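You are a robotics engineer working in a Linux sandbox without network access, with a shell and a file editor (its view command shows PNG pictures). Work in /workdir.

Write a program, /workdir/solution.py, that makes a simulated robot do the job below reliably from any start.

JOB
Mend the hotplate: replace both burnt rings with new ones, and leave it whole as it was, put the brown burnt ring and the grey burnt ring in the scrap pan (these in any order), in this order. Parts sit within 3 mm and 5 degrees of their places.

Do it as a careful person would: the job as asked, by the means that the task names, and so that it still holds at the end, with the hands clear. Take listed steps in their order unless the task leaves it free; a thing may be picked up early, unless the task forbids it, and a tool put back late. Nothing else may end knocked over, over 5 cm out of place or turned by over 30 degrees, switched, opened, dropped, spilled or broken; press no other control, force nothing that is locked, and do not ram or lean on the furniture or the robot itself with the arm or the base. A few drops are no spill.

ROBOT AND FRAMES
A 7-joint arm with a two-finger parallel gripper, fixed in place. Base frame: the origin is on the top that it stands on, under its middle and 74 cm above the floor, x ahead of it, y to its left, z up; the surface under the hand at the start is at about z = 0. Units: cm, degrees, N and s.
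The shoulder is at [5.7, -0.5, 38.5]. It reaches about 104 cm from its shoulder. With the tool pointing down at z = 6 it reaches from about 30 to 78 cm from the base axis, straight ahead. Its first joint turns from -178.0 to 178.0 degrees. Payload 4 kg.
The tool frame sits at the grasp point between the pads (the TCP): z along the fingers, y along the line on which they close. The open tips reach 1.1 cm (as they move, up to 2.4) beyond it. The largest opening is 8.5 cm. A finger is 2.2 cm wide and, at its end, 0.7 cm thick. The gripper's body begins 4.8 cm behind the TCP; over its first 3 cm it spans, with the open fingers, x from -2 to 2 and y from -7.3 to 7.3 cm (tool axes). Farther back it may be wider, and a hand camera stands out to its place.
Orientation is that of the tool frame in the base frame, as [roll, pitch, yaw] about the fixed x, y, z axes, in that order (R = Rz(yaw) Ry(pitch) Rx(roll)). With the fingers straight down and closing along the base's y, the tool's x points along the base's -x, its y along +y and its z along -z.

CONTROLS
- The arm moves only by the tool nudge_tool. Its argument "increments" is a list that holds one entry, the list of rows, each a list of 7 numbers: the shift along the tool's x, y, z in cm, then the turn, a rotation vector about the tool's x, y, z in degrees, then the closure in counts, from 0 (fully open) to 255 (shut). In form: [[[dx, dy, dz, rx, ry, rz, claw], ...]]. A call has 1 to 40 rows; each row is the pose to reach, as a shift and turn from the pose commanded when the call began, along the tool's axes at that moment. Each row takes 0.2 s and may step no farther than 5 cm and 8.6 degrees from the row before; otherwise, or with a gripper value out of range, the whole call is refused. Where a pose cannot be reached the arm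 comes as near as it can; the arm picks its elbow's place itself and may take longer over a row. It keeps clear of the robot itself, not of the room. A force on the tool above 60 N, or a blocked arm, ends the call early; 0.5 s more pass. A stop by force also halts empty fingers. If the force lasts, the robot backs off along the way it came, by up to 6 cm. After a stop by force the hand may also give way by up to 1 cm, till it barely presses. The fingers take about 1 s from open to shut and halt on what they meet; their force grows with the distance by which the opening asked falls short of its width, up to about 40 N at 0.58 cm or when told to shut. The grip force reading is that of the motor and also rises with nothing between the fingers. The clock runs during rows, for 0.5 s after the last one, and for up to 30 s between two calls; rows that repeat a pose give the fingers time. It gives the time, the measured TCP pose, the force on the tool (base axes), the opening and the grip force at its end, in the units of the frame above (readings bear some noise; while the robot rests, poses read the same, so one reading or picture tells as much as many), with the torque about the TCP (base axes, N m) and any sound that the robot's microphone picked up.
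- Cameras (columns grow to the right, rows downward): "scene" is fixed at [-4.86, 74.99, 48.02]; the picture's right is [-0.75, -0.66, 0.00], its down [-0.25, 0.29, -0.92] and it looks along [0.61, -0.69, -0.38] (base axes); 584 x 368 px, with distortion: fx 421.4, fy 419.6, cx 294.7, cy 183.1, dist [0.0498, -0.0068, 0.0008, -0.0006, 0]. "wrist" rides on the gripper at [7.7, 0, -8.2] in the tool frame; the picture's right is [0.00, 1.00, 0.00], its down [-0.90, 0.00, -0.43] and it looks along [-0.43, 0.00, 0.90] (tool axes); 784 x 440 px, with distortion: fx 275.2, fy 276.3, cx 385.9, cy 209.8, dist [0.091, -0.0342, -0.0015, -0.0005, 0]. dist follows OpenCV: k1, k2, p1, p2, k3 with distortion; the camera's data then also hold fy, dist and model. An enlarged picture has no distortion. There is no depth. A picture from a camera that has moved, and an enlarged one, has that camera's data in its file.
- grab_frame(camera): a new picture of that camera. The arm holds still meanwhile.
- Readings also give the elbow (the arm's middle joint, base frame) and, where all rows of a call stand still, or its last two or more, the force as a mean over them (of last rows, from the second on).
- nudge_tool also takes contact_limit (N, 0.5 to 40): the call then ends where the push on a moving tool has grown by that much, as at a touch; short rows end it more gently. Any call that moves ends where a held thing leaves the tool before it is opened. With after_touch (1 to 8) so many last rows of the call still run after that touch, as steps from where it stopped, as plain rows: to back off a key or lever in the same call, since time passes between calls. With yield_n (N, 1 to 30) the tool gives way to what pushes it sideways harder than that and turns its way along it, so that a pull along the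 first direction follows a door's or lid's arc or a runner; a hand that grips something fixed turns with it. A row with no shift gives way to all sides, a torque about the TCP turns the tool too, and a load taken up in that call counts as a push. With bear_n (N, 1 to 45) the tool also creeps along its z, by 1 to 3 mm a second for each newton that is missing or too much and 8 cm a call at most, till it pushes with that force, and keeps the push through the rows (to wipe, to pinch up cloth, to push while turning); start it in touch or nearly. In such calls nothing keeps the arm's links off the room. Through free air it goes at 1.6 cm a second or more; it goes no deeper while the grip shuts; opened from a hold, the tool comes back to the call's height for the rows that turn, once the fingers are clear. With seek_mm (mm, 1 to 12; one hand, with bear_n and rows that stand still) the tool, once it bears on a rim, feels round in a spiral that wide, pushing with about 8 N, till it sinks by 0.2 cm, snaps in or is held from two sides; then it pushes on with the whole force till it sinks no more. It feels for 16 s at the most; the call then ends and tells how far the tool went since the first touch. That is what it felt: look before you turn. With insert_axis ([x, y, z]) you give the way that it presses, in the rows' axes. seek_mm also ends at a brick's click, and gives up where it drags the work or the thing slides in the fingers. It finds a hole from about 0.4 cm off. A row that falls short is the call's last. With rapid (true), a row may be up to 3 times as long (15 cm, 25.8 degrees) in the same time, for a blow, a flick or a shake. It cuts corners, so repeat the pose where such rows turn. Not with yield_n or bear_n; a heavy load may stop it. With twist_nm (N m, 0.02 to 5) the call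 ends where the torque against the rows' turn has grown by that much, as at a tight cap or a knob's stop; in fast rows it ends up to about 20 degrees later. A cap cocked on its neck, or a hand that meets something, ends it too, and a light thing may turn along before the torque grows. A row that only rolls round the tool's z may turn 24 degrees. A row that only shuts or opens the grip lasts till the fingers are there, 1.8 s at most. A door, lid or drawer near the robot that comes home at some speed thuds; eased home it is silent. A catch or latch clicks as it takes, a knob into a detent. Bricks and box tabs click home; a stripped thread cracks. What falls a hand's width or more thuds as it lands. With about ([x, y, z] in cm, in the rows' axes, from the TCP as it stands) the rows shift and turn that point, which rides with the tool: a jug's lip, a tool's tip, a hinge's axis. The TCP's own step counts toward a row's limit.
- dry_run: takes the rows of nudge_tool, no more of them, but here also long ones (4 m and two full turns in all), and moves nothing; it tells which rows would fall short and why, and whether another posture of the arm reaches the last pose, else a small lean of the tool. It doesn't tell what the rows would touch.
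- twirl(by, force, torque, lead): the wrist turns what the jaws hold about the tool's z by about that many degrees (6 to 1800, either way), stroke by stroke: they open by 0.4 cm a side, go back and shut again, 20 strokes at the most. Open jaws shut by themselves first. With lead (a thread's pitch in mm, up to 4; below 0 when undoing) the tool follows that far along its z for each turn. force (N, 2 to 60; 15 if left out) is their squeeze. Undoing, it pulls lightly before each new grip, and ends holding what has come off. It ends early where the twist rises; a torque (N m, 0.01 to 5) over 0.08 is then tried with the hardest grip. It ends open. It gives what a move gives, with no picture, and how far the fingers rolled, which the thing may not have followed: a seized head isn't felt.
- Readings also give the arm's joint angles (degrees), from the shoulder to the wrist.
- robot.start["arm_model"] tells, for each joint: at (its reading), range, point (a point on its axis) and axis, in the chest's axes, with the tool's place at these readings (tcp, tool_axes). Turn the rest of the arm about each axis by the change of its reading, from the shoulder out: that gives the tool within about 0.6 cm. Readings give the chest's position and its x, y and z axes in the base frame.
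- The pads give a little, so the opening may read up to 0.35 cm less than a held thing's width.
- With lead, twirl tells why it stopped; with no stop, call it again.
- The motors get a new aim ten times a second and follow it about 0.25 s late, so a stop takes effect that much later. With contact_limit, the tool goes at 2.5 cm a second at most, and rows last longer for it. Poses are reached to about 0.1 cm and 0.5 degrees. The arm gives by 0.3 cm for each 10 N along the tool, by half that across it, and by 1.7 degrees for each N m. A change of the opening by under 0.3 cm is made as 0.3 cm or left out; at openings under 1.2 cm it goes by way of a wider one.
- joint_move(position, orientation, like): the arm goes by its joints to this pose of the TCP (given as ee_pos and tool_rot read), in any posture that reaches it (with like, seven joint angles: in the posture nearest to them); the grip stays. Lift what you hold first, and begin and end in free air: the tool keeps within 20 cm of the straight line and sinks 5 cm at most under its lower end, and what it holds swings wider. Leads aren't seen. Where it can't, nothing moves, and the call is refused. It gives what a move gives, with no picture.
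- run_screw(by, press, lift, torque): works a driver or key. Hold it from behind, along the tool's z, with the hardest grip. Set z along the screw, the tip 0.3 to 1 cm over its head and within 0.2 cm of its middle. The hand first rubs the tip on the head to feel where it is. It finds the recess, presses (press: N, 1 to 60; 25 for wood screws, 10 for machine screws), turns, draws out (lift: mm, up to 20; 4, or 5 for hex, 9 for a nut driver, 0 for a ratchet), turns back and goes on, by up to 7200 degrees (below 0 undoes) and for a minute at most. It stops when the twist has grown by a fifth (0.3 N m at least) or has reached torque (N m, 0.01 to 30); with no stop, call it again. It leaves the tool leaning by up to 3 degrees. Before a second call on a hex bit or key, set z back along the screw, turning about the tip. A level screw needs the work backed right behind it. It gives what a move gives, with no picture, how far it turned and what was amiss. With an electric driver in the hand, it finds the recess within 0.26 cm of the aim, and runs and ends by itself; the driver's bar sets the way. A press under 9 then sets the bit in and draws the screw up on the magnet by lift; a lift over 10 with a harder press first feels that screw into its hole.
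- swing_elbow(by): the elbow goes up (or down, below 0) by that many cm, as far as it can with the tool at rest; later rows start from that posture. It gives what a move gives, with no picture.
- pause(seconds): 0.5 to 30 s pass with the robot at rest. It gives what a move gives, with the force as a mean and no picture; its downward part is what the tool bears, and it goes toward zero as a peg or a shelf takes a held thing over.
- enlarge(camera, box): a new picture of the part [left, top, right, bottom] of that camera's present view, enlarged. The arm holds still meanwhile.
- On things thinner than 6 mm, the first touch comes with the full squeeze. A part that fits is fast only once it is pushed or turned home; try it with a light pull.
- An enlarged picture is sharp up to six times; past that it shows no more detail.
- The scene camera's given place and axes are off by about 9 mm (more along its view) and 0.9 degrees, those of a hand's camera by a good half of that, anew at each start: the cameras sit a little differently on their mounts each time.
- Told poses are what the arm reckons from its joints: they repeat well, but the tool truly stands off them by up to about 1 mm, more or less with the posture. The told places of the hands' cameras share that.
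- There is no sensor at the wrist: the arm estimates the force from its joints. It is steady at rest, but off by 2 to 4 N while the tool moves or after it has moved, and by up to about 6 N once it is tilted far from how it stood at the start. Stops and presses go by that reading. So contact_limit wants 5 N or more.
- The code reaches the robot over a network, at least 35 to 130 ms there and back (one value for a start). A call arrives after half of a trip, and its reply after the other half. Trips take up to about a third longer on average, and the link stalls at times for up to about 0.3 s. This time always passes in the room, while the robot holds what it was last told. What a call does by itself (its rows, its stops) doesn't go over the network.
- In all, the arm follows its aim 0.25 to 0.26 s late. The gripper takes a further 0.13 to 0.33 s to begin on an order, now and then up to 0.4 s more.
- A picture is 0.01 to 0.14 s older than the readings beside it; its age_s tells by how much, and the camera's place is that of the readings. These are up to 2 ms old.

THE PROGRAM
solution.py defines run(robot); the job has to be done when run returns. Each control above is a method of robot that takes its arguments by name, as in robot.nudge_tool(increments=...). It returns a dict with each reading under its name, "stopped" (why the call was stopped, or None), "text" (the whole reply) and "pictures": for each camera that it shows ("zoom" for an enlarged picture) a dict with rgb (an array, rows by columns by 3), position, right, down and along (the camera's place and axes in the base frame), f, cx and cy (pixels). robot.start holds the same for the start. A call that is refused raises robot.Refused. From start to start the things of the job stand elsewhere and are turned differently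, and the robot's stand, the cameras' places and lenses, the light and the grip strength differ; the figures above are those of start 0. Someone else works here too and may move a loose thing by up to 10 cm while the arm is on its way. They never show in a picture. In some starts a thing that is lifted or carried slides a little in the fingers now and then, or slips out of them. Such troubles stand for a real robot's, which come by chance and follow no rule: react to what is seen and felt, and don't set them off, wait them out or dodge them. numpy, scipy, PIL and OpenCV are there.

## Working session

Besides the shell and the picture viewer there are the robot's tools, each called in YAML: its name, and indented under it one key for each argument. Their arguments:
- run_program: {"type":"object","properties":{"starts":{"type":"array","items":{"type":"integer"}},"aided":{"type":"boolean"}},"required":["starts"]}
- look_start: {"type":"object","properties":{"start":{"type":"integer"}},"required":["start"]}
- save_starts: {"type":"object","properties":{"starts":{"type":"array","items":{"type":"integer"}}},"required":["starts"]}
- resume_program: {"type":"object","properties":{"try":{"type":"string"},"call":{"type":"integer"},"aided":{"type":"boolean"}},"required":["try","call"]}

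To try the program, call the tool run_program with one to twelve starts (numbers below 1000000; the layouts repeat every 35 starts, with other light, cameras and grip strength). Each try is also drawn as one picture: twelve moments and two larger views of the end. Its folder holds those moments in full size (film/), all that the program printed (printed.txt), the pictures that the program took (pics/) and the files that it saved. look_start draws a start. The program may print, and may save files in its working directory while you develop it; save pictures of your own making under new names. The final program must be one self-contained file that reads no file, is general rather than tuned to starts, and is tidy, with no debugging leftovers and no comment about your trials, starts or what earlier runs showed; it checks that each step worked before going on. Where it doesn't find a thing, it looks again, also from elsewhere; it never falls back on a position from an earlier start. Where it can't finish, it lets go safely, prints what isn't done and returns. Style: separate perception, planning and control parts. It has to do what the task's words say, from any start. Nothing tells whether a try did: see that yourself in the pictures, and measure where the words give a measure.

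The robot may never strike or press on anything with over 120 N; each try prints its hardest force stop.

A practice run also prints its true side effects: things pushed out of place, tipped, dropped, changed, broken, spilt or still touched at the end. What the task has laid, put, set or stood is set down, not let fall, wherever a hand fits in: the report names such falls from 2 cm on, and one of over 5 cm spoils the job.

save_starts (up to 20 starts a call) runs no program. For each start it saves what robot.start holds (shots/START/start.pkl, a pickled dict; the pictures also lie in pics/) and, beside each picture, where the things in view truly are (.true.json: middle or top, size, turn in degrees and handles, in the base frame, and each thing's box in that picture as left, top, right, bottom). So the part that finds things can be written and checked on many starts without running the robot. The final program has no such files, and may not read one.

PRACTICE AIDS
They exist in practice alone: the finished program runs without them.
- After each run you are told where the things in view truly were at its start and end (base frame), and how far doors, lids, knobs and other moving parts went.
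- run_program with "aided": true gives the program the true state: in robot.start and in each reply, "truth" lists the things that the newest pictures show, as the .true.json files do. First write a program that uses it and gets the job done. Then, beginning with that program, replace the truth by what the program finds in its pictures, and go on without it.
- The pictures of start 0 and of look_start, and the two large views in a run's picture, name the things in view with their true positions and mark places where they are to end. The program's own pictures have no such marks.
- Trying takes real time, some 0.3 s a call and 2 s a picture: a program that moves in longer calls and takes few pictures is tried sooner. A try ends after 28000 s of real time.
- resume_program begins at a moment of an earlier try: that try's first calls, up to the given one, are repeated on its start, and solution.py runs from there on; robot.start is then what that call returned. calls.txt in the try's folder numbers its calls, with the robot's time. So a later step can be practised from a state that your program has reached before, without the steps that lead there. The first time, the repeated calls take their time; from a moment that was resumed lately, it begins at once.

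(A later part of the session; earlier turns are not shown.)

```bash
cd /workdir && cat src/40_plan.py src/50_control.py
```

```text
# ----------------------------------------------------------------------------
# Planning: what stands where, grasps, viewpoints and paths
# ----------------------------------------------------------------------------

FULL_OPENING = 8.5
RELEASE_GAP = 0.8
HOVER, BACK_OFF = 2.5, 6.0

# How to move a part: its pose in the tool's frame, the opening on the way in, and its goal.
Transfer = namedtuple("Transfer", "grip opening goal")


class Part:
    """A loose part, its pose when last known, and whether it has gone astray since."""

    def __init__(self, kind, frame):
        self.kind, self.pose, self.astray = kind, frame, False

    @property
    def middle(self):
        return mapped(self.pose, self.kind.height / 2 * Z)


class Layout:
    """All that is known to stand on the bench."""

    def __init__(self):
        self.hotplate, self.pan, self.parts = None, None, []

    def add(self, kind, frame):
        self.parts.append(Part(kind, frame))
        return self.parts[-1]

    def others(self, part):
        return [other for other in self.parts if other is not part and not other.astray]

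    def solids(self, without=None, pan=True):
        if self.hotplate is None:
            return stand_solids() + [Solid.box([-150, -150, 0], [150, 150, TALLEST])]
        solids = stand_solids() + placed(hotplate_solids(), self.hotplate)
        if pan and self.pan is not None:
            solids += placed(PAN.solids, self.pan)
        for part in self.others(without):
            solids += placed(part.kind.solids, part.pose)
        return solids

    def seat(self, burner, height):
        return self.hotplate @ pose([0, BURNER_OFFSETS[burner], height])

    def over_hotplate(self, frame, margin=0.0):
        x, y, _ = mapped(inverse(self.hotplate), frame[:3, 3])
        return BODY_LOW[0] - margin < x < BODY_HIGH[0] + margin and abs(y) < BODY_HIGH[1] + margin

    def in_pan(self, frame):
        x, y, z = mapped(inverse(self.pan), frame[:3, 3])
        return abs(x) < PAN_HALF[0] - 2 and abs(y) < PAN_HALF[1] - 2 and z < 1.5

    def level_at(self, frame):
        """The height of the open surface under a place."""
        if self.over_hotplate(frame):
            return TRAY_Z
        return PAN_FLOOR if self.pan is not None and self.in_pan(at_height(frame, 0)) else 0.0


def surface_points(solid, spacing):
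    ticks = [np.linspace(-h, h, max(int(np.ceil(2 * h / spacing)) + 1, 2)) for h in solid.half]
    if solid.is_round:
        rim = solid.half[0] * heading(np.linspace(0, 360, 3 * len(ticks[0]), endpoint=False))
        points = np.concatenate([rim + z * Z for z in ticks[2]])
    else:
        points = np.array(list(itertools.product(*ticks)))
        points = points[np.isclose(np.abs(points), solid.half).any(axis=1)]
    return mapped(solid.frame, points)


class Body:
    """Points that move with the tool, each with the gap that it has to keep."""

    def __init__(self, points, gaps):
        self.points, self.gaps = points, gaps

    def holding(self, kind, grip):
        points = np.concatenate([surface_points(solid, 0.6) for solid in placed(kind.solids, grip)])
        return Body(np.vstack([self.points, points]), np.r_[self.gaps, np.full(len(points), 0.5)])

    def clearance(self, tool, solids):
        """By how much the body keeps its gaps from the bench and the solids, up to 3 cm."""
        points = mapped(tool, self.points)
        least = min((points[:, 2] - self.gaps).min(), 3.0)
        low, high = points.min(axis=0) - 4, points.max(axis=0) + 4
        for solid in solids:
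            extent = np.abs(solid.frame[:3, :3]) @ solid.half
            if least > -0.5 and ((solid.frame[:3, 3] + extent > low)
                                 & (solid.frame[:3, 3] - extent < high)).all():
                near = (np.abs(points - solid.frame[:3, 3]) < extent + 4).all(axis=1)
                if near.any():
                    least = min(least, (solid.distance(points[near]) - self.gaps[near]).min())
        return least


@functools.lru_cache(maxsize=None)
def hand_body(opening):
    """The hand; the farther from the finger tips, the wider the gap that it keeps."""
    points = np.concatenate([surface_points(solid, 0.4 if solid.frame[2, 3] > -2 else 1.5)
                             for solid in hand_solids(opening)])
    return Body(points, np.clip(0.08 * (tip_depth(opening) - points[:, 2]), 0, 1.5) + 0.12)


class Reach:
    """A quick measure of how well the arm reaches a pose, from the lengths of its links."""

    def __init__(self, start):
        model = start["arm_model"]
        points = np.array(model["point"]) + start["chest position"]
        self.shoulder = np.r_[points[0, :2], points[1, 2]]
        upper, lower = (np.linalg.norm(points[i] - points[i + 2]) for i in (1, 3))
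        self.hand = np.linalg.norm(np.array(model["point"][5]) - model["tcp"])
        self.near, self.far = (np.sqrt(upper ** 2 + lower ** 2 + 2 * upper * lower * np.cos(bend))
                               for bend in np.radians(model["range"][3][::-1]))

    def wrist(self, tool):
        return tool[:3, 3] - self.hand * tool[:3, 2] - self.shoulder

    def bearing(self, tool):
        x, y, _ = self.wrist(tool)
        return np.degrees(np.arctan2(y, x))

    def roll(self, tool):
        """About the last joint's angle, near 0 with the camera on the side away from the robot."""
        return wrap(hand_yaw(tool) - self.bearing(tool) - 20)

    def strain(self, tool):
        """0 for an easy pose, more near the arm's limits, infinite beyond them."""
        wrist = self.wrist(tool)
        span, roll = np.linalg.norm(wrist), abs(self.roll(tool))
        slack = min(span - self.near, self.far - span, np.linalg.norm(wrist[:2]) - 18)
        if slack < 0.8 or roll > 155:
            return np.inf
        return max(4 - slack, 0) + max(roll - 100, 0) / 25


def hand_yaw(tool):
    """The direction of the hand's camera side, whatever its lean."""
    return np.degrees(np.arctan2(tool[0, 1], -tool[1, 1]))


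def hand_lean(tool):
    return np.degrees(np.arcsin(np.clip(tool[2, 0], -1, 1)))


def hover_over(tool):
    return shifted(tool, HOVER * Z)


def stand_off(tool):
    """Where the hand comes from and goes to: up a little, then back along its fingers."""
    return shifted(tool, HOVER * Z - BACK_OFF * tool[:3, 2])


def grasps(kind, frame):
    """Tool poses that would grip a part, each with a cost for its awkwardness.

    A grate is gripped in the angles between its spokes, which centres it.  A round part is
    gripped across its middle, from any side and with the hand leaning as need be.
    """
    depth = tip_depth(kind.width)
    if kind is GRATE:
        for yaw, higher in itertools.product(range(45, 360, 90), (0, 0.2, 0.42)):
            yield 5 * higher, frame @ hand_pose((kind.tip + higher + depth) * Z, yaw)
        return
    middle = mapped(frame, 0.8 * Z) - 0.8 * Z
    for yaw, lean, higher in itertools.product(yaw_of(frame) + np.arange(0, 360, 15),
                                               (0, 10, 20, 30, 38, 45, 52, 58, -10, -20, -30, -36),
                                               (0, 0.5)):
        sine = np.sin(np.radians(lean))
        tool = hand_pose(middle + 0.8 * sine * heading(yaw)
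                         + (kind.tip + higher + 1.1 * abs(sine)) * Z, yaw, lean)
        cost = abs(lean) / 12 + 6 * higher
        if kind is NEW_RING:
            cost += 1.5 * np.sin(np.radians(yaw - yaw_of(frame))) ** 4
        if tilt_of(frame) > 4:
            cost += 10 * abs(tool[:3, 1] @ frame[:3, 2])
        yield cost, shifted(tool, -depth * tool[:3, 2])


def squared(grip):
    """A part's pose in the tool's frame once the pads have centred and squared it."""
    axis = unit(grip[:3, 2] * [1, 0, 1])
    turn = twist(np.r_[0, 0, 0, np.degrees(np.cross(grip[:3, 2], axis))])
    return pose(grip[:3, 3] * [1, 0, 1], axes=(turn @ grip)[:3, :3])


def has_room(body, tool, solids):
    return all(body.clearance(at, solids) >= 0 for at in (tool, hover_over(tool), stand_off(tool)))


def placings(kind, grip, goals, solids, reach, roll, known=None):
    """The goals at which a part held that way can be let go, with their costs, handiest first."""
    known = {} if known is None else known
    body = hand_body(kind.width + RELEASE_GAP)
    options = []
    for cost, goal in goals:
        tool = goal @ inverse(grip)
        cost += max(reach.strain(tool), reach.strain(stand_off(tool)))
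        if np.isfinite(cost):
            options.append((cost + abs(reach.roll(tool) - roll) / 180, goal, tool))
    for cost, goal, tool in sorted(options, key=lambda option: option[0]):
        key = tuple(np.rint(20 * tool[:3]).astype(int).flat)
        if key not in known:
            known[key] = has_room(body, tool, solids)
        if known[key]:
            yield cost, goal


def transfers(part, goals, solids, reach, now):
    """Grasps that leave the hand room at the part and at one of the goals, handiest first."""
    kind, picks = part.kind, []
    for cost, tool in grasps(kind, part.pose):
        cost += max(reach.strain(tool), reach.strain(stand_off(tool)))
        if np.isfinite(cost):
            picks.append((cost + abs(reach.roll(tool) - reach.roll(now)) / 270, tool))
    ready, known = [], {}
    for cost, tool in sorted(picks, key=lambda pick: pick[0]) + [(np.inf, None)]:
        ready.sort(key=lambda option: option[0])
        while ready and ready[0][0] <= cost + 0.5:
            yield ready.pop(0)[1]
        if tool is None or not has_room(hand_body(kind.width + RELEASE_GAP), tool, solids):
            continue
        grip = inverse(tool) @ part.pose
        wide = has_room(hand_body(kind.opening), tool, solids)
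        for more, goal in itertools.islice(
                placings(kind, grip, goals, solids, reach, reach.roll(tool), known), 1):
            opening = kind.opening if wide else kind.width + RELEASE_GAP
            ready.append((cost + more + 0.5 * (not wide), Transfer(grip, opening, goal)))


def any_turn(places):
    """Goals for a round part whose turn does not matter."""
    return [(cost, frame @ pose(yaw=yaw)) for cost, frame in places for yaw in range(0, 360, 15)]


def stack_places(layout, burner):
    """Where a burner's grate can rest: crosswise on its neighbour's."""
    return [(0.0, layout.seat(1 - burner, STACKED_Z) @ pose(yaw=yaw)) for yaw in (-45, 45)]


def tray_places(layout, burner):
    """Where a burner's cap can rest: in the corners of its tray, best the outer ones."""
    outward = np.sign(BURNER_OFFSETS[burner])
    return any_turn((1.5 * (side != outward) + 0.3 * (front < 0) + 0.3 * (x < y),
                     layout.seat(burner, TRAY_Z) @ pose([front * x, side * y, 0]))
                    for front in (-1, 1) for side in (-1, 1) for x, y in ((5.0, 3.8), (3.8, 5.0)))


def bench_places(layout, part, reach, is_bench):
    """Free places for a ring on the bench beside the hotplate, best near it and near the pan."""
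    others = [other.pose for other in layout.others(part) if not layout.over_hotplate(other.pose)]
    solids, options = layout.solids(without=part), []
    for x, y in itertools.product(np.arange(-8, 18, 2.5), np.arange(-40, 41, 2.5)):
        frame = layout.hotplate @ pose([x, y, 0])
        room = min(solid.distance(mapped(frame, 2 * Z)) for solid in solids) - RING_RADIUS
        strain = reach.strain(stand_off(hand_pose(mapped(frame, 2 * Z), reach.bearing(frame), 10)))
        if (room > 2.5 and np.isfinite(strain) and not layout.over_hotplate(frame)
                and not layout.in_pan(frame) and all(apart(frame, other) > 11 for other in others)):
            options.append((apart(frame, part.pose) / 15 + apart(frame, layout.pan) / 60 + strain
                            + max(6 - room, 0) / 3 + 8 * (1 - is_bench(frame)), frame))
    options.sort(key=lambda option: option[0])
    return any_turn((cost - options[0][0], frame) for cost, frame in options[:14])


def pan_places(layout, part, reach):
    """Places in the pan that are clear of what lies there; the far end is filled first."""
    others = [other.pose for other in layout.others(part) if layout.in_pan(other.pose)]
    places = []
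    for x in np.arange(-4.5, 4.6, 0.75):
        frame = layout.pan @ pose([x, 0, PAN_FLOOR])
        if others:
            gap = min(apart(frame, other) for other in others) - 2 * RING_RADIUS
            if gap > 0.4:
                places.append((abs(gap - 1.2), frame))
        elif abs(x) > 2:
            nearer = apart(layout.pan, pose(reach.shoulder)) - apart(frame, pose(reach.shoulder))
            places.append((abs(abs(x) - 3) + 3 * (nearer > 0), frame))
    return any_turn(places)


def viewpoints(target, distance, reach, solids, now):
    """Tool poses from which the hand's camera sees a place well, each from a new side."""
    options, used = [], []
    for yaw, lean, farther in itertools.product(hand_yaw(now) + np.arange(0, 360, 30),
                                                (0, 15, 30, 45, -15, -30), (1.0, 1.5)):
        tool = hand_pose(target, yaw, lean)
        tool = shifted(tool, -farther * distance * tool[:3, 2])
        aim = mapped(tool, CAMERA_PLACE + (farther * distance + 9) * unit(np.array(CAMERA_AIM)))
        tool = shifted(tool, (target - aim) * [1, 1, 0])
        turn = abs(reach.roll(tool) - reach.roll(now))
        options.append((reach.strain(tool) + abs(lean - 15) / 15 + turn / 90 + 3 * farther, tool))
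    around = np.vstack([target, target + 3 * heading(np.arange(0, 360, 60))])
    for cost, tool in sorted(options, key=lambda option: option[0]):
        eye = mapped(tool, CAMERA_PLACE)
        if (np.isfinite(cost) and all(abs(wrap(hand_yaw(tool) - yaw)) > 50 for yaw in used)
                and hand_body(FULL_OPENING).clearance(tool, solids) > 1.5
                and not any(solid.hides(around, eye).any() for solid in solids
                            if solid.half.min() > 1.5 and solid.distance(around).min() > 0.3)):
            used.append(hand_yaw(tool))
            yield tool


def sweep(start, end, reach, arc=False):
    """Poses at small steps from one tool pose to another, turning the way that the wrist can."""
    turn = (reach.roll(end) - reach.roll(start) + reach.bearing(end) - reach.bearing(start))
    if abs(wrap(turn)) < 20:
        turn = wrap(turn)
    rest = untwist(inverse(start) @ pose(yaw=-turn) @ end)[3:]
    a, b = start[:3, 3] - reach.shoulder, end[:3, 3] - reach.shoulder
    bearings = [np.degrees(np.arctan2(p[1], p[0])) for p in (a, b)]
    radii = [np.linalg.norm(p[:2]) for p in (a, b)]
    count = 1 + int(max(np.linalg.norm(b - a) * (1.4 if arc else 1) / 0.5,
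                        np.hypot(abs(turn) + abs(rest[2]), np.linalg.norm(rest[:2]))))
    leg = []
    for t in np.linspace(0, 1, count + 1)[1:]:
        place = a + t * (b - a)
        if arc:
            place = (np.interp(t, (0, 1), radii) * heading(np.interp(t, (0, 1), bearings))
                     + place[2] * Z)
        axes = pose(yaw=t * turn) @ start @ twist(np.r_[0, 0, 0, t * rest])
        leg.append(pose(place + reach.shoulder, axes=axes[:3, :3]))
    return leg


def routes(start, end, body, solids, reach):
    """Paths that keep clear of everything, lowest first; each has legs up, across and down."""
    gap = min(1.0, body.clearance(start, solids) - 0.1, body.clearance(end, solids) - 0.1)
    low, high = sorted((start[2, 3], end[2, 3]))
    for height in [low] + [high + rise for rise in (0, 2, 4, 7, 10, 14, 19, 25, 32)]:
        up, down = (at_height(tool, max(height, tool[2, 3])) for tool in (start, end))
        for arc in (False, True)[:1 + (apart(start, end) > 12)]:
            legs = [sweep(start, up, reach)] if height > start[2, 3] else []
            legs += [sweep(up, down, reach, arc)]
            legs += [sweep(down, end, reach)] if height > end[2, 3] else []
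            path = sum(legs, [])
            middle = len(path) // 2
            if all(body.clearance(tool, solids) > gap for tool in path[middle::-3] + path[middle::3]):
                yield legs


# ----------------------------------------------------------------------------
# Control: the arm and the cameras
# ----------------------------------------------------------------------------

MOST_ROWS, MOST_TURN = 40, 140
TOUCH_FORCE, BUMP_FORCE = 9.0, 16.0


class Mishap(Exception):
    """Something went otherwise than planned; the step can be tried again."""


class Failure(Exception):
    """A step cannot be done."""


def paced(leg, stride):
    """Rows for a leg: at most stride of its small steps apart, and closer at both ends."""
    ramp = [min(stride, 1 + 2 * k) for k in range(stride // 2 + 1)]
    count = 1
    while True:
        steps = [ramp[min(k, count - 1 - k, len(ramp) - 1)] for k in range(count)]
        if sum(steps) >= len(leg):
            return [leg[int(np.ceil(len(leg) * done / sum(steps))) - 1] for done in np.cumsum(steps)]
        count += 1


class Arm:
    """Moves the tool along planned paths and works the fingers."""

    def __init__(self, robot, layout):
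        self.robot, self.layout, self.reading = robot, layout, robot.start
        self.reach = Reach(robot.start)
        self.opening, self.held, self.grip = FULL_OPENING, None, None

    @property
    def tool(self):
        turn = Rotation.from_euler("xyz", self.reading["tool_rot"], degrees=True)
        return pose(self.reading["ee_pos"], axes=turn.as_matrix())

    @property
    def width(self):
        return self.reading["width"]

    def rows(self, path):
        """The poses as steps from where the tool is, with turns that run on past a half turn."""
        claw = int(round(255 * (1 - self.opening / FULL_OPENING)))
        back, rows, turn = inverse(self.tool), [], np.zeros(3)
        for tool in path:
            step = untwist(back @ tool)
            turn = min((step[3:], step[3:] - 360 * unit(step[3:])),
                       key=lambda option: np.linalg.norm(option - turn))
            rows.append([round(float(value), 3) for value in (*step[:3], *turn)] + [claw])
        return rows

    def send(self, rows, **guards):
        """Run the rows; False if the call was stopped."""
        self.reading = self.robot.nudge_tool(increments=[rows], **guards)
        if self.held is not None:
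            part = self.held
            part.pose = self.tool @ self.grip
            if self.width < part.kind.width - 1.2:
                self.held, part.astray = None, True
                raise Mishap(f"the {part.kind.name} slipped out of the fingers")
        return not self.reading["stopped"]

    def can_follow(self, legs):
        """Whether the arm reaches every pose of a path without meeting itself."""
        stride = max(sum(len(leg) for leg in legs) // (MOST_ROWS - len(legs)) + 1, 8)
        path = [tool for leg in legs for tool in leg[::-stride][::-1]]
        try:
            return "would fall short" not in self.robot.dry_run(increments=[self.rows(path)])["text"]
        except self.robot.Refused:
            return False

    def follow(self, legs, stride=6, **guards):
        """Follow a path; False if the arm was stopped or fell short."""
        path = [tool for leg in legs for tool in paced(leg, stride)]
        while path:
            rows = list(itertools.takewhile(lambda row: np.linalg.norm(row[3:6]) < MOST_TURN,
                                            self.rows(path[:MOST_ROWS])))
            if not self.send(rows, **guards) or not self.is_at(path[len(rows) - 1], 1.5, 3.0):
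                return False
            path = path[len(rows):]
        return True

    def go(self, tool, stride=6, **guards):
        return self.follow([sweep(self.tool, tool, self.reach)], stride, **guards)

    def ways(self, start, end, body, without):
        solids = self.layout.solids(without)
        return itertools.islice(routes(start, end, body, solids, self.reach), 0, 7, 2)

    def body(self):
        if self.held is None:
            return hand_body(max(self.opening, 1.0))
        return hand_body(self.held.kind.width).holding(self.held.kind, self.grip)

    def travel(self, tool):
        """Go to a pose round what is in the way; False if there is no path to it."""
        for legs in self.ways(self.tool, tool, self.body(), self.held):
            if self.can_follow(legs):
                if not self.follow(legs):
                    raise Mishap("the arm was stopped on its way")
                return True
        return False

    def is_at(self, tool, shift, turn):
        miss = untwist(inverse(self.tool) @ tool)
        return np.linalg.norm(miss[:3]) < shift and np.linalg.norm(miss[3:]) < turn

    def settle(self, tool):
        """Take out most of what is left of the error at a pose."""
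        for _ in range(2):
            if not self.is_at(tool, 0.07, 0.6):
                self.send(self.rows([self.tool @ twist(0.7 * untwist(inverse(self.tool) @ tool))]))

    def jump(self, tool):
        """Go to a pose in free air by the joints, ending with the elbow up; False if refused."""
        like = [self.reach.bearing(tool), 45, -20, 90, 0, 45, self.reach.roll(tool) + 10]
        angles = Rotation.from_matrix(tool[:3, :3]).as_euler("xyz", degrees=True)
        try:
            self.reading = self.robot.joint_move(position=tool[:3, 3].tolist(),
                                                 orientation=angles.tolist(),
                                                 like=[float(angle) for angle in like])
        except self.robot.Refused:
            return False
        return not self.reading["stopped"]

    def set_fingers(self, opening):
        if opening != self.opening:
            self.opening = opening
            self.send(self.rows([self.tool]))


class Cameras:
    """Takes pictures, and knows how the hand's camera truly sits on its mount."""

    def __init__(self, robot, arm):
        self.robot, self.arm, self.mount = robot, arm, np.eye(4)
        self.lens = View(robot.start["pictures"]["wrist"])
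        self.in_tool = inverse(arm.tool) @ self.lens.told

    def from_hand(self, picture):
        fingers = finger_solids(self.arm.width)
        return View(picture, self.mount, placed(fingers, self.arm.tool) + stand_solids())

    def scene(self):
        hand = placed(hand_solids(self.arm.width), self.arm.tool)
        return View(self.robot.grab_frame(camera="scene")["pictures"]["scene"], None,
                    hand + stand_solids())

    def wide(self):
        return self.from_hand(self.robot.grab_frame(camera="wrist")["pictures"]["wrist"])

    def close(self, places, radius):
        """An enlarged picture of what lies within a radius of the places."""
        points = np.concatenate([place + radius * heading(np.arange(0, 360, 30)) for place in places])
        pixels = self.lens.project(points, self.arm.tool @ self.in_tool @ self.mount)
        pixels = pixels[pixels[:, 0] > -1e3]
        if len(pixels):
            low, high = (np.clip(corner, 0, self.lens.size).astype(int)
                         for corner in (pixels.min(axis=0), pixels.max(axis=0)))
            if (high - low).min() > 20:
                reply = self.robot.enlarge(camera="wrist", box=[*low.tolist(), *high.tolist()])
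                return self.from_hand(reply["pictures"]["zoom"])
        return self.wide()
```

```bash
cd /workdir && cat src/60_scout.py src/70_job.py dev/tail.py dev/ld.py dev/fake.py
```

```text
# ----------------------------------------------------------------------------
# Control: looking for things
# ----------------------------------------------------------------------------

class Scout:
    """Takes the camera to where it can see, and keeps the layout up to date."""

    def __init__(self, arm, cameras, layout):
        self.arm, self.cameras, self.layout = arm, cameras, layout
        self.bench_views = []

    def visits(self, target, distance, count):
        """Bring the camera to see a place, from up to so many sides."""
        arm = self.arm
        options = viewpoints(target, distance, arm.reach, self.layout.solids(arm.held), arm.tool)
        return itertools.islice((tool for tool in options if arm.travel(tool)), count)

    def find_hotplate(self):
        self.arm.go(at_height(self.arm.tool, max(TALLEST + 10, self.arm.tool[2, 3])))
        for bearing in (0, 45, -45, 90, -90):
            place = 40 * heading(bearing) + (TALLEST + 10) * Z
            if self.arm.jump(hand_pose(place, bearing, 20)):
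                guesses = hotplate_guesses(self.cameras.wide(), 50 * heading(bearing), 60)
                if any(self.measure_hotplate(guess) for guess in guesses):
                    return
        raise Failure("the hotplate was not found")

    def measure_hotplate(self, guess):
        """Fit the hotplate and the camera's mount to views from afar and from near by."""
        def fitted(frame, play, reach):
            return fit_shape(views, HOTPLATE, frame, [play, play, 0, 0, 0, 2 * play], reach,
                             mount_play=MOUNT_PLAY)

        ends = [mapped(guess, [0, y, TRAY_Z]) for y in BURNER_OFFSETS]
        views = [self.cameras.close(ends, 17) for _ in self.visits(np.mean(ends, axis=0), 32, 2)]
        fit = fitted(guess, 2.0, 2.5) if views else None
        if fit is None or fit.support < 0.55:
            return False
        self.layout.hotplate = face_front(views, fit.pose)
        if self.layout.hotplate is None:
            return False
        for end in ends:
            views += [self.cameras.close([end], 13) for _ in self.visits(end + 3 * Z, 13, 2)]
        for view in views:
            view.mount = views[0].mount
        self.layout.hotplate = fitted(self.layout.hotplate, 0.5, 0.5).pose
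        self.cameras.mount = views[0].mount
        return True

    def find_loose_things(self):
        """Look over the bench until the pan and two new rings are found; returns the rings."""
        layout, rings = self.layout, []
        places = [(6, -30), (6, 30), (14, 0), (6, -50), (6, 45), (-5, -35)]
        for turn, (x, y) in enumerate(2 * places):
            target = mapped(layout.hotplate, [x, y, 0])
            for _ in self.visits(target, 32 if turn < len(places) else 20, 1 + turn // len(places)):
                view, solids = self.cameras.wide(), layout.solids()
                self.bench_views.append(view)
                if layout.pan is None:
                    layout.pan = find_pan(view, target, 40, solids)
                for frame in find_round(view, NEW_RING, target, 40, 0.0, solids):
                    if all(apart(frame, ring.pose) > RING_RADIUS for ring in rings):
                        rings.append(layout.add(NEW_RING, frame))
            if turn > 0 and len(rings) >= 2 and layout.pan is not None:
                return rings
        raise Failure("the scrap pan was not found" if len(rings) >= 2
                      else "two new rings were not found")

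    def is_bench(self, frame):
        """The share of the surface round a place that was seen to be bare bench."""
        return 1.0

    def see(self, part):
        """Whether a part shows, from here, about where it is thought to be; refines its pose."""
        view = self.cameras.close([part.middle], part.kind.radius + 2.5)
        solids = self.layout.solids(without=part)
        fit = fit_resting([view], part.kind, part.pose, solids)
        if not is_sound(part.kind, fit):
            return False
        part.pose = fit.pose
        return True

    def see_pan(self):
        layout = self.layout
        view = self.cameras.wide()
        found = find_pan(view, layout.pan[:3, 3], 30, layout.solids(self.arm.held, pan=False))
        if found is not None:
            layout.pan = found
        return found is not None

    def locate(self, part):
        """Look at a part, from other sides if need be, and search for it if it has gone."""
        if not part.astray and self.see(part):
            return
        last, part.astray = part.pose, True
        for distance in (16, 30):
            for _ in self.visits(at_height(last, self.layout.level_at(last))[:3, 3], distance, 3):
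                view = self.cameras.wide()
                for frame in self.candidates(view, part, last, distance):
                    part.pose = frame
                    if self.see(part):
                        part.astray = False
                        return
        raise Failure(f"the {part.kind.name} was not found again")

    def candidates(self, view, part, last, half):
        layout, solids = self.layout, self.layout.solids()
        if part.kind is GRATE:
            return [last]
        found = []
        for level in {0.0, TRAY_Z, float(last[2, 3])}:
            found += [pose(frame[:3, 3], yaw_of(frame if part.kind is NEW_RING else last))
                      for frame in find_round(view, part.kind, last[:3, 3], half, level, solids)
                      if level not in (0.0, TRAY_Z) or abs(layout.level_at(frame) - level) < 1]
        found = [frame for frame in found if all(
            np.linalg.norm(frame[:3, 3] - other.pose[:3, 3]) > 1 for other in layout.others(part))]
        return sorted(found, key=lambda frame: apart(frame, last))

    def see_grip(self):
        """Measure how the held part sits in the fingers."""
        arm, part = self.arm, self.arm.held
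        view = self.cameras.close([part.middle], part.kind.radius + 1.5)
        skew = hand_yaw(inverse(arm.grip))
        fit = fit_part([view], part.kind, part.pose, [0.4, 0.1, 0.3, 0, 5, 5], 0.8, skew=skew)
        if is_sound(part.kind, fit):
            part.pose, arm.grip = fit.pose, inverse(arm.tool) @ fit.pose


# ----------------------------------------------------------------------------
# Control: moving parts
# ----------------------------------------------------------------------------

MOST_TRIES = 6


class Handler:
    """Takes parts from where they are to where they should be."""

    def __init__(self, arm, scout, layout):
        self.arm, self.scout, self.layout = arm, scout, layout

    def plan(self, part, goals):
        """The handiest transfer that the arm can carry out, or None."""
        arm, kind = self.arm, part.kind
        options = transfers(part, goals, self.layout.solids(without=part), arm.reach, arm.tool)
        for transfer in itertools.islice(options, 30):
            pick, place = (frame @ inverse(transfer.grip) for frame in (part.pose, transfer.goal))
            laden = hand_body(kind.width).holding(kind, transfer.grip)
            there = next(arm.ways(arm.tool, stand_off(pick), hand_body(transfer.opening), None), None)
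            across = next(arm.ways(stand_off(pick), stand_off(place), laden, part), None)
            if there and across and arm.can_follow(
                    there + [[pick, stand_off(pick)][i:i + 1] for i in (0, 1)] + across + [[place]]):
                return transfer
        return None

    def pick(self, part, transfer):
        """Look at a part from just above it and take it."""
        arm, planned = self.arm, part.pose
        if not arm.travel(stand_off(planned @ inverse(transfer.grip))):
            raise Mishap(f"no way leads to the {part.kind.name}")
        arm.set_fingers(transfer.opening)
        self.scout.locate(part)
        change = untwist(inverse(planned) @ part.pose)
        tool = part.pose @ inverse(transfer.grip)
        if (np.linalg.norm(change[:3]) > 0.5 or np.linalg.norm(change[3:]) > 6
                or not arm.is_at(stand_off(tool), 2.0, 10.0)):
            return False
        arm.go(hover_over(tool))
        if arm.go(tool, 1, contact_limit=BUMP_FORCE):
            arm.set_fingers(0.0)
            if abs(arm.width - part.kind.width) < 0.4:
                arm.held, arm.grip = part, squared(inverse(arm.tool) @ part.pose)
                self.withdraw(tool)
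                return True
            arm.set_fingers(transfer.opening)
        self.withdraw(arm.tool)
        raise Mishap(f"the fingers did not get hold of the {part.kind.name}")

    def withdraw(self, tool):
        arm = self.arm
        arm.follow([sweep(arm.tool, hover_over(tool), arm.reach),
                    sweep(hover_over(tool), stand_off(tool), arm.reach)], 3)

    def put(self, goal):
        """Carry the held part to its goal, feel it down and let go."""
        arm, part = self.arm, self.arm.held
        if not arm.travel(stand_off(goal @ inverse(arm.grip))):
            raise Failure(f"no way leads to the place for the {part.kind.name}")
        for dx, dy in ((0, 0), (0, 0), (0.15, 0), (-0.15, 0), (0, 0.15), (0, -0.15)):
            self.scout.see_grip()
            tool = goal @ pose([dx, dy, 0]) @ inverse(arm.grip)
            arm.follow([sweep(arm.tool, hover_over(tool), arm.reach),
                        sweep(hover_over(tool), shifted(tool, 1.6 * Z), arm.reach)], 3)
            arm.go(shifted(tool, -0.25 * Z), 1, contact_limit=TOUCH_FORCE)
            if part.pose[2, 3] - goal[2, 3] < 0.3:
                arm.held, part.pose = None, goal
                arm.set_fingers(part.kind.width + RELEASE_GAP)
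                self.withdraw(arm.tool)
                return
            self.withdraw(tool)
        raise Failure(f"the {part.kind.name} does not go down into its place")

    def move(self, part, goals, spare=None):
        """Move a part to one of its goals, and see that it got there."""
        for _ in range(MOST_TRIES):
            try:
                if part.astray:
                    self.arm.set_fingers(part.kind.opening)
                    self.scout.locate(part)
                transfer = self.plan(part, goals())
                if transfer is None and spare is not None:
                    self.move(part, spare)
                    continue
                if transfer is None:
                    raise Failure(f"the {part.kind.name} cannot be reached")
                if self.pick(part, transfer):
                    self.put(transfer.goal)
                    self.scout.locate(part)
                    miss = untwist(inverse(transfer.goal) @ part.pose)
                    if np.linalg.norm(miss[:3]) < 0.35 and np.linalg.norm(miss[3:]) < 4.5:
                        return
            except Mishap as mishap:
                print(f"{mishap}; trying again")
        raise Failure(f"the {part.kind.name} could not be put in its place")


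# ----------------------------------------------------------------------------
# The job
# ----------------------------------------------------------------------------

def run(robot):
    layout = Layout()
    arm = Arm(robot, layout)
    scout = Scout(arm, Cameras(robot, arm), layout)
    handler = Handler(arm, scout, layout)
    try:
        scout.find_hotplate()
        stacks = [[layout.add(kind, layout.seat(burner, z))
                   for kind, z in ((BURNT_RING, SEAT_Z), (CAP, CAP_SEAT_Z), (GRATE, TRAY_Z))]
                  for burner in (0, 1)]
        rings = scout.find_loose_things()
        for burner, (burnt, cap, grate) in enumerate(stacks):
            ring = min(rings, key=lambda ring: apart(ring.pose, burnt.pose))
            rings.remove(ring)
            handler.move(grate, lambda: stack_places(layout, burner))
            handler.move(cap, lambda: tray_places(layout, burner))
            handler.move(burnt, lambda: bench_places(layout, burnt, arm.reach, scout.is_bench))
            handler.move(ring, lambda: [(0, layout.seat(burner, SEAT_Z))],
                         lambda: bench_places(layout, ring, arm.reach, scout.is_bench))
            handler.move(cap, lambda: [(0, layout.seat(burner, CAP_SEAT_Z))])
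            handler.move(grate, lambda: [(0, layout.seat(burner, TRAY_Z))])
        for burnt, _, _ in stacks:
            for _ in scout.visits(layout.pan[:3, 3], 20, 3):
                if scout.see_pan():
                    break
            handler.move(burnt, lambda: pan_places(layout, burnt, arm.reach),
                         lambda: bench_places(layout, burnt, arm.reach, scout.is_bench))
        arm.go(shifted(arm.tool, 10 * Z - 5 * arm.tool[:3, 2]))
    except Failure as failure:
        print(f"Not done: {failure}")


# ---- development wrapper -------------------------------------------------
import json as _js, time as _tm, traceback as _tb
_run = run
class _Spy:
    def __init__(s, robot, log):
        s._r, s.start, s.Refused, s.log, s.n, s.truth, s.rec = robot, robot.start, robot.Refused, log, 0, robot.start.get('truth') or [], []
        s.pics, s.known, s.held = 0, {}, lambda: None
    def watch(s):
        for t in s.truth:
            if 'knob' in t['name']:
                if abs(t['now']) > 1: s.log(f'   KNOB {t}')
                continue
            c = np.array(t.get('centre', t.get('top'))); old = s.known.setdefault(t['name'], [])
            h = s.held()
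            if h is not None and h.kind.name.split()[-1] in t['name'] and np.linalg.norm(h.middle - c) < 1.5: continue
            if all(np.linalg.norm(c - o) > 0.3 for o in old):
                old.append(c); s.log(f"   TRUE#{s.n} {t['name']} {c.tolist()} y{t.get('yaw')} t{t.get('tilt')}")
    def __getattr__(s, name):
        def call(**kw):
            s.n += 1
            try: r = getattr(s._r, name)(**kw)
            except s.Refused as e:
                s.log(f'  #{s.n} {name} REFUSED {str(e)[:300]}'); raise
            if r.get('pictures'): s.pics += 1
            if r.get('pictures') and r.get('truth') is not None: s.truth = r['truth']; s.watch()
            if name == 'dry_run':
                if 'would fall short' in r['text']: s.log(f"  #{s.n} dry short: {r['text'][:260]!r}")
            elif 'ee_pos' in r and name not in ('grab_frame', 'enlarge'):
                extra = {k: v for k, v in r.items() if 'joints allow' not in k and k not in ('mean force', 'stopped', 'text', 'clock', 'ee_pos', 'tool_rot', 'ft_force', 'moment', 'width', 'finger_force', 'joint angles', 'elbow', 'chest position', 'chest axes', 'pictures', 'truth')}
                J = lambda v, f='%.2f': ' '.join(f % x for x in v)
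                s.log(f"  #{s.n} {name[0]}{len(kw.get('increments', [[]])[0])} t{r['clock']:.0f} {J(r['ee_pos'])} | {J(r['tool_rot'], '%.1f')} F {J(r['ft_force'], '%.0f')} w{r['width']} q {J(r['joint angles'], '%.0f')} {'STOP ' + r['stopped'].replace('the force on the tool changed by as much as was asked', 'touch')[11:(30 if 'as much as' in r['stopped'] else 200)] if r['stopped'] else ''} {extra or ''}")
            return r
        return call
def _fmt(f): return '(%.2f %.2f %.2f y%.1f t%.1f)' % (*f[:3, 3], yaw_of(f), tilt_of(f))
def run(robot):
    out = open('log.txt', 'w')
    def log(t):
        if t: out.write(t + '\n'); out.flush()
    spy = _Spy(robot, log); G = globals(); saved = []
    NAMES = {'new ring': 'new flame ring', 'burnt ring': 'burnt ring', 'cap': 'burner cap', 'grate': 'pan grate'}
    def truth(part):
        c = [t for t in spy.truth if t['name'] == NAMES[part.kind.name]]
        if not c: return 'no truth'
        t = min(c, key=lambda t: np.linalg.norm(t['centre'] - part.middle))
        e = part.middle - t['centre']
        return 'err(%.2f %.2f %.2f y%.1f) true%s t%s' % (*e, wrap(yaw_of(part.pose) + 90 - t['yaw'], 90 if part.kind is GRATE else 360), t['centre'], t['tilt'])
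    def hook(owner, name, after, before=None):
        f = owner[name] if isinstance(owner, dict) else getattr(owner, name)
        def g(*a, **k):
            if before: log(before(*a, **k))
            t = _tm.process_time(); r = f(*a, **k)
            t = _tm.process_time() - t; m = after and after(r, *a, **k)
            if m: log(m + (' [%.1fs]' % t) * (t > 0.6))
            return r
        saved.append((owner, name, f))
        owner.__setitem__(name, g) if isinstance(owner, dict) else setattr(owner, name, g)
    last = {}; cases = open('cases.txt', 'w')
    def dump(**k): cases.write(_js.dumps(k, default=lambda o: o.round(4).tolist() if hasattr(o, 'tolist') else str(o)) + '\n'); cases.flush()
    def case(tag, s, p):
        last['case'] = dict(tag=tag, kind=p.kind.name, pose=p.pose, others=[(o.kind.name, o.pose) for o in s.layout.others(p)], pan=s.layout.pan, hotplate=s.layout.hotplate)
        return ''
    def shot(r, s, *a):
        spy.held = lambda: s.arm.held
        dump(n=spy.n, pic=spy.pics, tool=s.arm.tool, width=s.arm.width, mount=s.mount, truth=spy.truth, **last.pop('case', {})); return ''
    hook(Cameras, 'from_hand', shot)
    def keep(r, *a, **k): last['fit'] = r; return '     fit %s s%.2f v%.2f' % (_fmt(r.pose), r.support, r.seen)
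    hook(G, 'fit_part', keep)
    hook(Scout, 'see', lambda r, s, p, *a, **k: f' SEE#{spy.n} {p.kind.name} {r} {_fmt(p.pose)} {truth(p)}', lambda s, p, *a, **k: case('see', s, p))
    hook(Scout, 'see_grip', lambda r, s: f' GRIP#{spy.n} {s.arm.held.kind.name} change {untwist(last["grip"] @ inverse(s.arm.grip)).round(2) * -1} {truth(s.arm.held)}', lambda s: last.update(grip=s.arm.grip) or case('grip', s, s.arm.held))
    hook(Scout, 'measure_hotplate', lambda r, s, g: f'HOTPLATE {r} guess {_fmt(g)} -> {r and _fmt(s.layout.hotplate)} mount {untwist(s.cameras.mount).round(2)}')
    hook(Scout, 'find_loose_things', lambda r, s: f'LOOSE pan {_fmt(s.layout.pan)} rings {[_fmt(p.pose) for p in r]}')
    hook(Scout, 'see_pan', lambda r, s, *a, **k: f' PAN#{spy.n} {r} {_fmt(s.layout.pan)} {[t for t in spy.truth if t["name"] == "scrap"]}')
    hook(Handler, 'move', None, lambda s, p, *a, **k: f'MOVE {p.kind.name} from {_fmt(p.pose)}')
    def planned(r, s, p, *a, **k):
        if r is None: return ' PLAN none'
        a, b = (f @ inverse(r.grip) for f in (p.pose, r.goal))
        return ' PLAN yaw %.0f lean %.0f roll %.0f->%.0f open %.1f goal %s' % (hand_yaw(a), hand_lean(a), s.arm.reach.roll(a), s.arm.reach.roll(b), r.opening, _fmt(r.goal))
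    hook(Handler, 'plan', planned)
    import builtins
    G['print'] = lambda *a: (log('PRINT ' + ' '.join(map(str, a))), builtins.print(*a))
    try: _run(spy)
    except Exception:
        log(_tb.format_exc()); builtins.print('CRASH', _tb.format_exc()[-400:])
    finally:
        for owner, name, f in saved: owner.__setitem__(name, f) if isinstance(owner, dict) else setattr(owner, name, f)
        log('END cpu %.0f' % _tm.process_time())
import glob,pickle,types,sys
def load(parts=None):
    m=types.ModuleType('S'); fs=sorted(glob.glob('/workdir/src/*.py'))
    for f in fs: exec(compile(open(f).read(),f,'exec'),m.__dict__)
    return m
S=load()
import numpy as np, cv2
def draw(view,items,scale=1,gamma=.7):
    im=(255*(view.rgb[...,::-1]/255)**gamma).astype(np.uint8); im=cv2.resize(im,None,fx=scale,fy=scale,interpolation=cv2.INTER_CUBIC)
    for shape,frame,*sol in items:
        span=max(0.08*view.pixels_per_cm(frame[:3,3]),1.3)
        sc=S.EdgeScan(view,shape,frame,span,sol[0] if sol else ())
        ok=sc.edges(0.,span)[1]>sc.CLEAR
        for p,o in zip(sc.pixels,ok): cv2.circle(im,tuple(np.rint(((p+.5)*scale-.5)*8).astype(int)),9,(0,255,0) if o else (0,0,255),-1,cv2.LINE_AA,3)
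    return im
def mont(ims,cols,w,out='/workdir/pics/m1.png'):
    ims=[cv2.resize(i,(w,int(i.shape[0]*w/i.shape[1])),interpolation=cv2.INTER_AREA) for i in ims]; h=max(i.shape[0] for i in ims)
    M=np.zeros((h*((len(ims)+cols-1)//cols),w*cols,3),np.uint8)
    for k,i in enumerate(ims): M[h*(k//cols):h*(k//cols)+i.shape[0],w*(k%cols):w*(k%cols+1)]=i
    cv2.imwrite(out,M)
def oldview(path,w=8.5):
    d=pickle.load(open(path,'rb')); T=S.pose(d['p'][0],axes=d['p'][1])
    return S.View(d['pic'],blockers=S.placed(S.finger_solids(w),T))
_rec={}
def rec(run):
    if run not in _rec:
        _rec.clear(); _rec[run]=pickle.load(open(glob.glob(f'/workdir/runs/{run}*/rec.pkl')[0] if '/' not in run else run+'/rec.pkl','rb'))
    return _rec[run]
def folder(run): return glob.glob(f'/workdir/runs/{run}*')[0]
def pic(run,n):
    R=rec(run); r=R[n][2]; p=dict(list(r['pictures'].values())[0])
    k=sum(1 for x in R[1:n] if isinstance(x[2],dict) and x[2].get('pictures'))
    fs=sorted(glob.glob(folder(run)+'/pics/*.png'),key=lambda f:int(f.split('/')[-1].split('_')[0]))[2:]
    p['rgb']=cv2.imread(fs[k])[...,::-1]; return p,r
def view(run,n,mount=None):
    p,r=pic(run,n); T=S.pose(r['ee_pos'],axes=S.Rotation.from_euler('xyz',r['tool_rot'],degrees=True).as_matrix())
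    v=S.View(p,mount,S.placed(S.finger_solids(r['width']),T)+S.stand_solids()); v.truth=r.get('truth'); v.tool=T; return v
np.set_printoptions(suppress=True,linewidth=170)
import json
def V(run,n,mount=None,w=None):
    f=glob.glob(f'/workdir/runs/{run}*/pics/{n:03d}_*.png')[-1][:-4]; p=json.load(open(f+'.json')); p['rgb']=cv2.imread(f+'.png')[...,::-1]
    v=S.View(p,mount)
    if w is not None:
        l=json.load(open(glob.glob(f'/workdir/runs/{run}*/pics/000_wrist.json')[0]))
        ax=np.array([[0,1,0],[-0.903,0,-0.43],[-0.43,0,0.903]]).T
        T=v.told@S.inverse(S.pose([7.7,0,-8.2],axes=ax)); v.blockers=S.placed(S.finger_solids(w),T)+S.stand_solids(); v.tool=T
    return v
KINDS={k.name:k for k in (S.NEW_RING,S.BURNT_RING,S.CAP,S.GRATE)}
NAMES = {'new ring': 'new flame ring', 'burnt ring': 'burnt ring', 'cap': 'burner cap', 'grate': 'pan grate'}
class Case:
    def __init__(s,run,d,f):
        s.run,s.file=run,f; s.tag=None
        for k,v in d.items(): setattr(s,k,np.array(v) if k in('tool','mount','pose','pan','hotplate') and v is not None else v)
        if s.tag: s.kind=KINDS[s.kind]
    def view(s,mount=None):
        p=json.load(open(s.file[:-4]+'.json')); p['rgb']=cv2.imread(s.file)[...,::-1]
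        return S.View(p,s.mount if mount is None else mount,S.placed(S.finger_solids(s.width),s.tool)+S.stand_solids())
    def layout(s):
        L=S.Layout(); L.hotplate,L.pan=s.hotplate,s.pan
        for k,p in s.others: L.add(KINDS[k],np.array(p))
        return L
    def true(s,kind=None,near=None):
        kind=kind or s.kind; near=s.pose[:3,3] if near is None else near
        c=[t for t in s.truth if t['name']==NAMES[kind.name]]
        return min(c,key=lambda t:np.linalg.norm(t['centre']-near-kind.height/2*S.Z)) if c else None
def cases(run):
    out=[]
    for d in sorted(glob.glob(f'/workdir/runs/{run}*')):
        fs=sorted(glob.glob(d+'/pics/*.png'),key=lambda f:int(f.split('/')[-1].split('_')[0]))[2:]
        try: L=open(d+'/cases.txt').read().splitlines()
        except OSError: continue
        for l in L:
            c=json.loads(l)
            if c['pic']<=len(fs): out.append(Case(d.split('/')[-1],c,fs[c['pic']-1]))
    return out
def case(run,n): return [c for c in cases(run) if c.n==n][0]
def fmt(f): return '(%.2f %.2f %.2f y%.1f t%.1f)' % (*f[:3, 3], S.yaw_of(f), S.tilt_of(f))
"""Planner test: perfect arm, perception replaced by the truth."""
import sys,json,pickle,os,time,numpy as np
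os.chdir('/tmp'); G={}
exec(compile(open('/workdir/solution.py').read(),'solution.py','exec'),G); globals().update({k:v for k,v in G.items() if not k.startswith('__')})
class Fake:
    offline=1
    class Refused(Exception): pass
    def __init__(s,n):
        s.start=pickle.load(open(f'/workdir/shots/{n}/start.pkl','rb')); s.r={k:v for k,v in s.start.items() if k not in('pictures','arm_model')}
        s.T=pose(s.r['ee_pos'],axes=Rotation.from_euler('xyz',s.r['tool_rot'],degrees=True).as_matrix()); s.w=8.5; s.t=0; s.want=0
        s.th={}
        for c in('scene','wrist'):
            for t in json.load(open(f'/workdir/shots/{n}/pics/000_{c}.true.json'))['things']: s.th[(t['name'],tuple(t.get('centre',t.get('top'))))]=t
    def rep(s): return dict(s.r,ee_pos=s.T[:3,3].round(2).tolist(),tool_rot=Rotation.from_matrix(s.T[:3,:3]).as_euler('xyz',degrees=True).round(1).tolist(),width=s.w,clock=round(s.t,1),text='')
    def nudge_tool(s,increments,**k):
        R=np.array(increments[0]); assert len(R)<=40
        d=np.diff(np.vstack([np.zeros(6),R[:,:6]]),axis=0)
        assert np.linalg.norm(d[:,:3],axis=1).max()<=5 and np.linalg.norm(d[:,3:],axis=1).max()<=8.6,np.linalg.norm(d[:,3:],axis=1).max()
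        s.T=s.T@twist(R[-1,:6]); s.w=8.5*(1-R[-1,6]/255) if R[-1,6]<255 else s.want; s.t+=.5+.2*len(R); return s.rep()
    def dry_run(s,increments): assert len(increments[0])<=40; return {'text':'ok'}
    def joint_move(s,position,orientation,like): s.T=pose(position,axes=Rotation.from_euler('xyz',orientation,degrees=True).as_matrix()); return s.rep()
def go(n):
    f=Fake(n); L=lambda name:[t for t in f.th.values() if t['name']==name]
    def hot(s):
        s.arm.jump(hand_pose([40,0,46],0,20))
        g=L('pan grate'); s.layout.hotplate=pose([*np.mean([t['centre'][:2] for t in g],axis=0),0],g[0]['yaw']-90)
    def loose(s):
        p=L('scrap'); s.layout.pan=pose([*p[0]['top'][:2],0],p[0]['yaw']) if p else s.layout.hotplate@pose([10,-35,0],90)
        return [s.layout.add(NEW_RING,pose([*t['centre'][:2],0],t['yaw']-90)) for t in L('new flame ring')]
    def see(s,p,*a,**k): f.want=p.kind.width; return True
    Scout.find_hotplate=hot; Scout.find_loose_things=loose; Scout.see=see; Scout.see_grip=lambda s:None; Scout.see_pan=lambda s,*a,**k:True
    t=time.process_time(); run(f); T=open('log.txt').read().splitlines()
    print(n,'cpu %.0f robot %.0f'%(time.process_time()-t,f.t),' '.join('%s/%s'%(l.split()[4],l.split()[6]) if 'none' not in l else 'NONE' for l in T if 'PLAN' in l),flush=True)
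for n in map(int,sys.argv[1:]): go(n)
```

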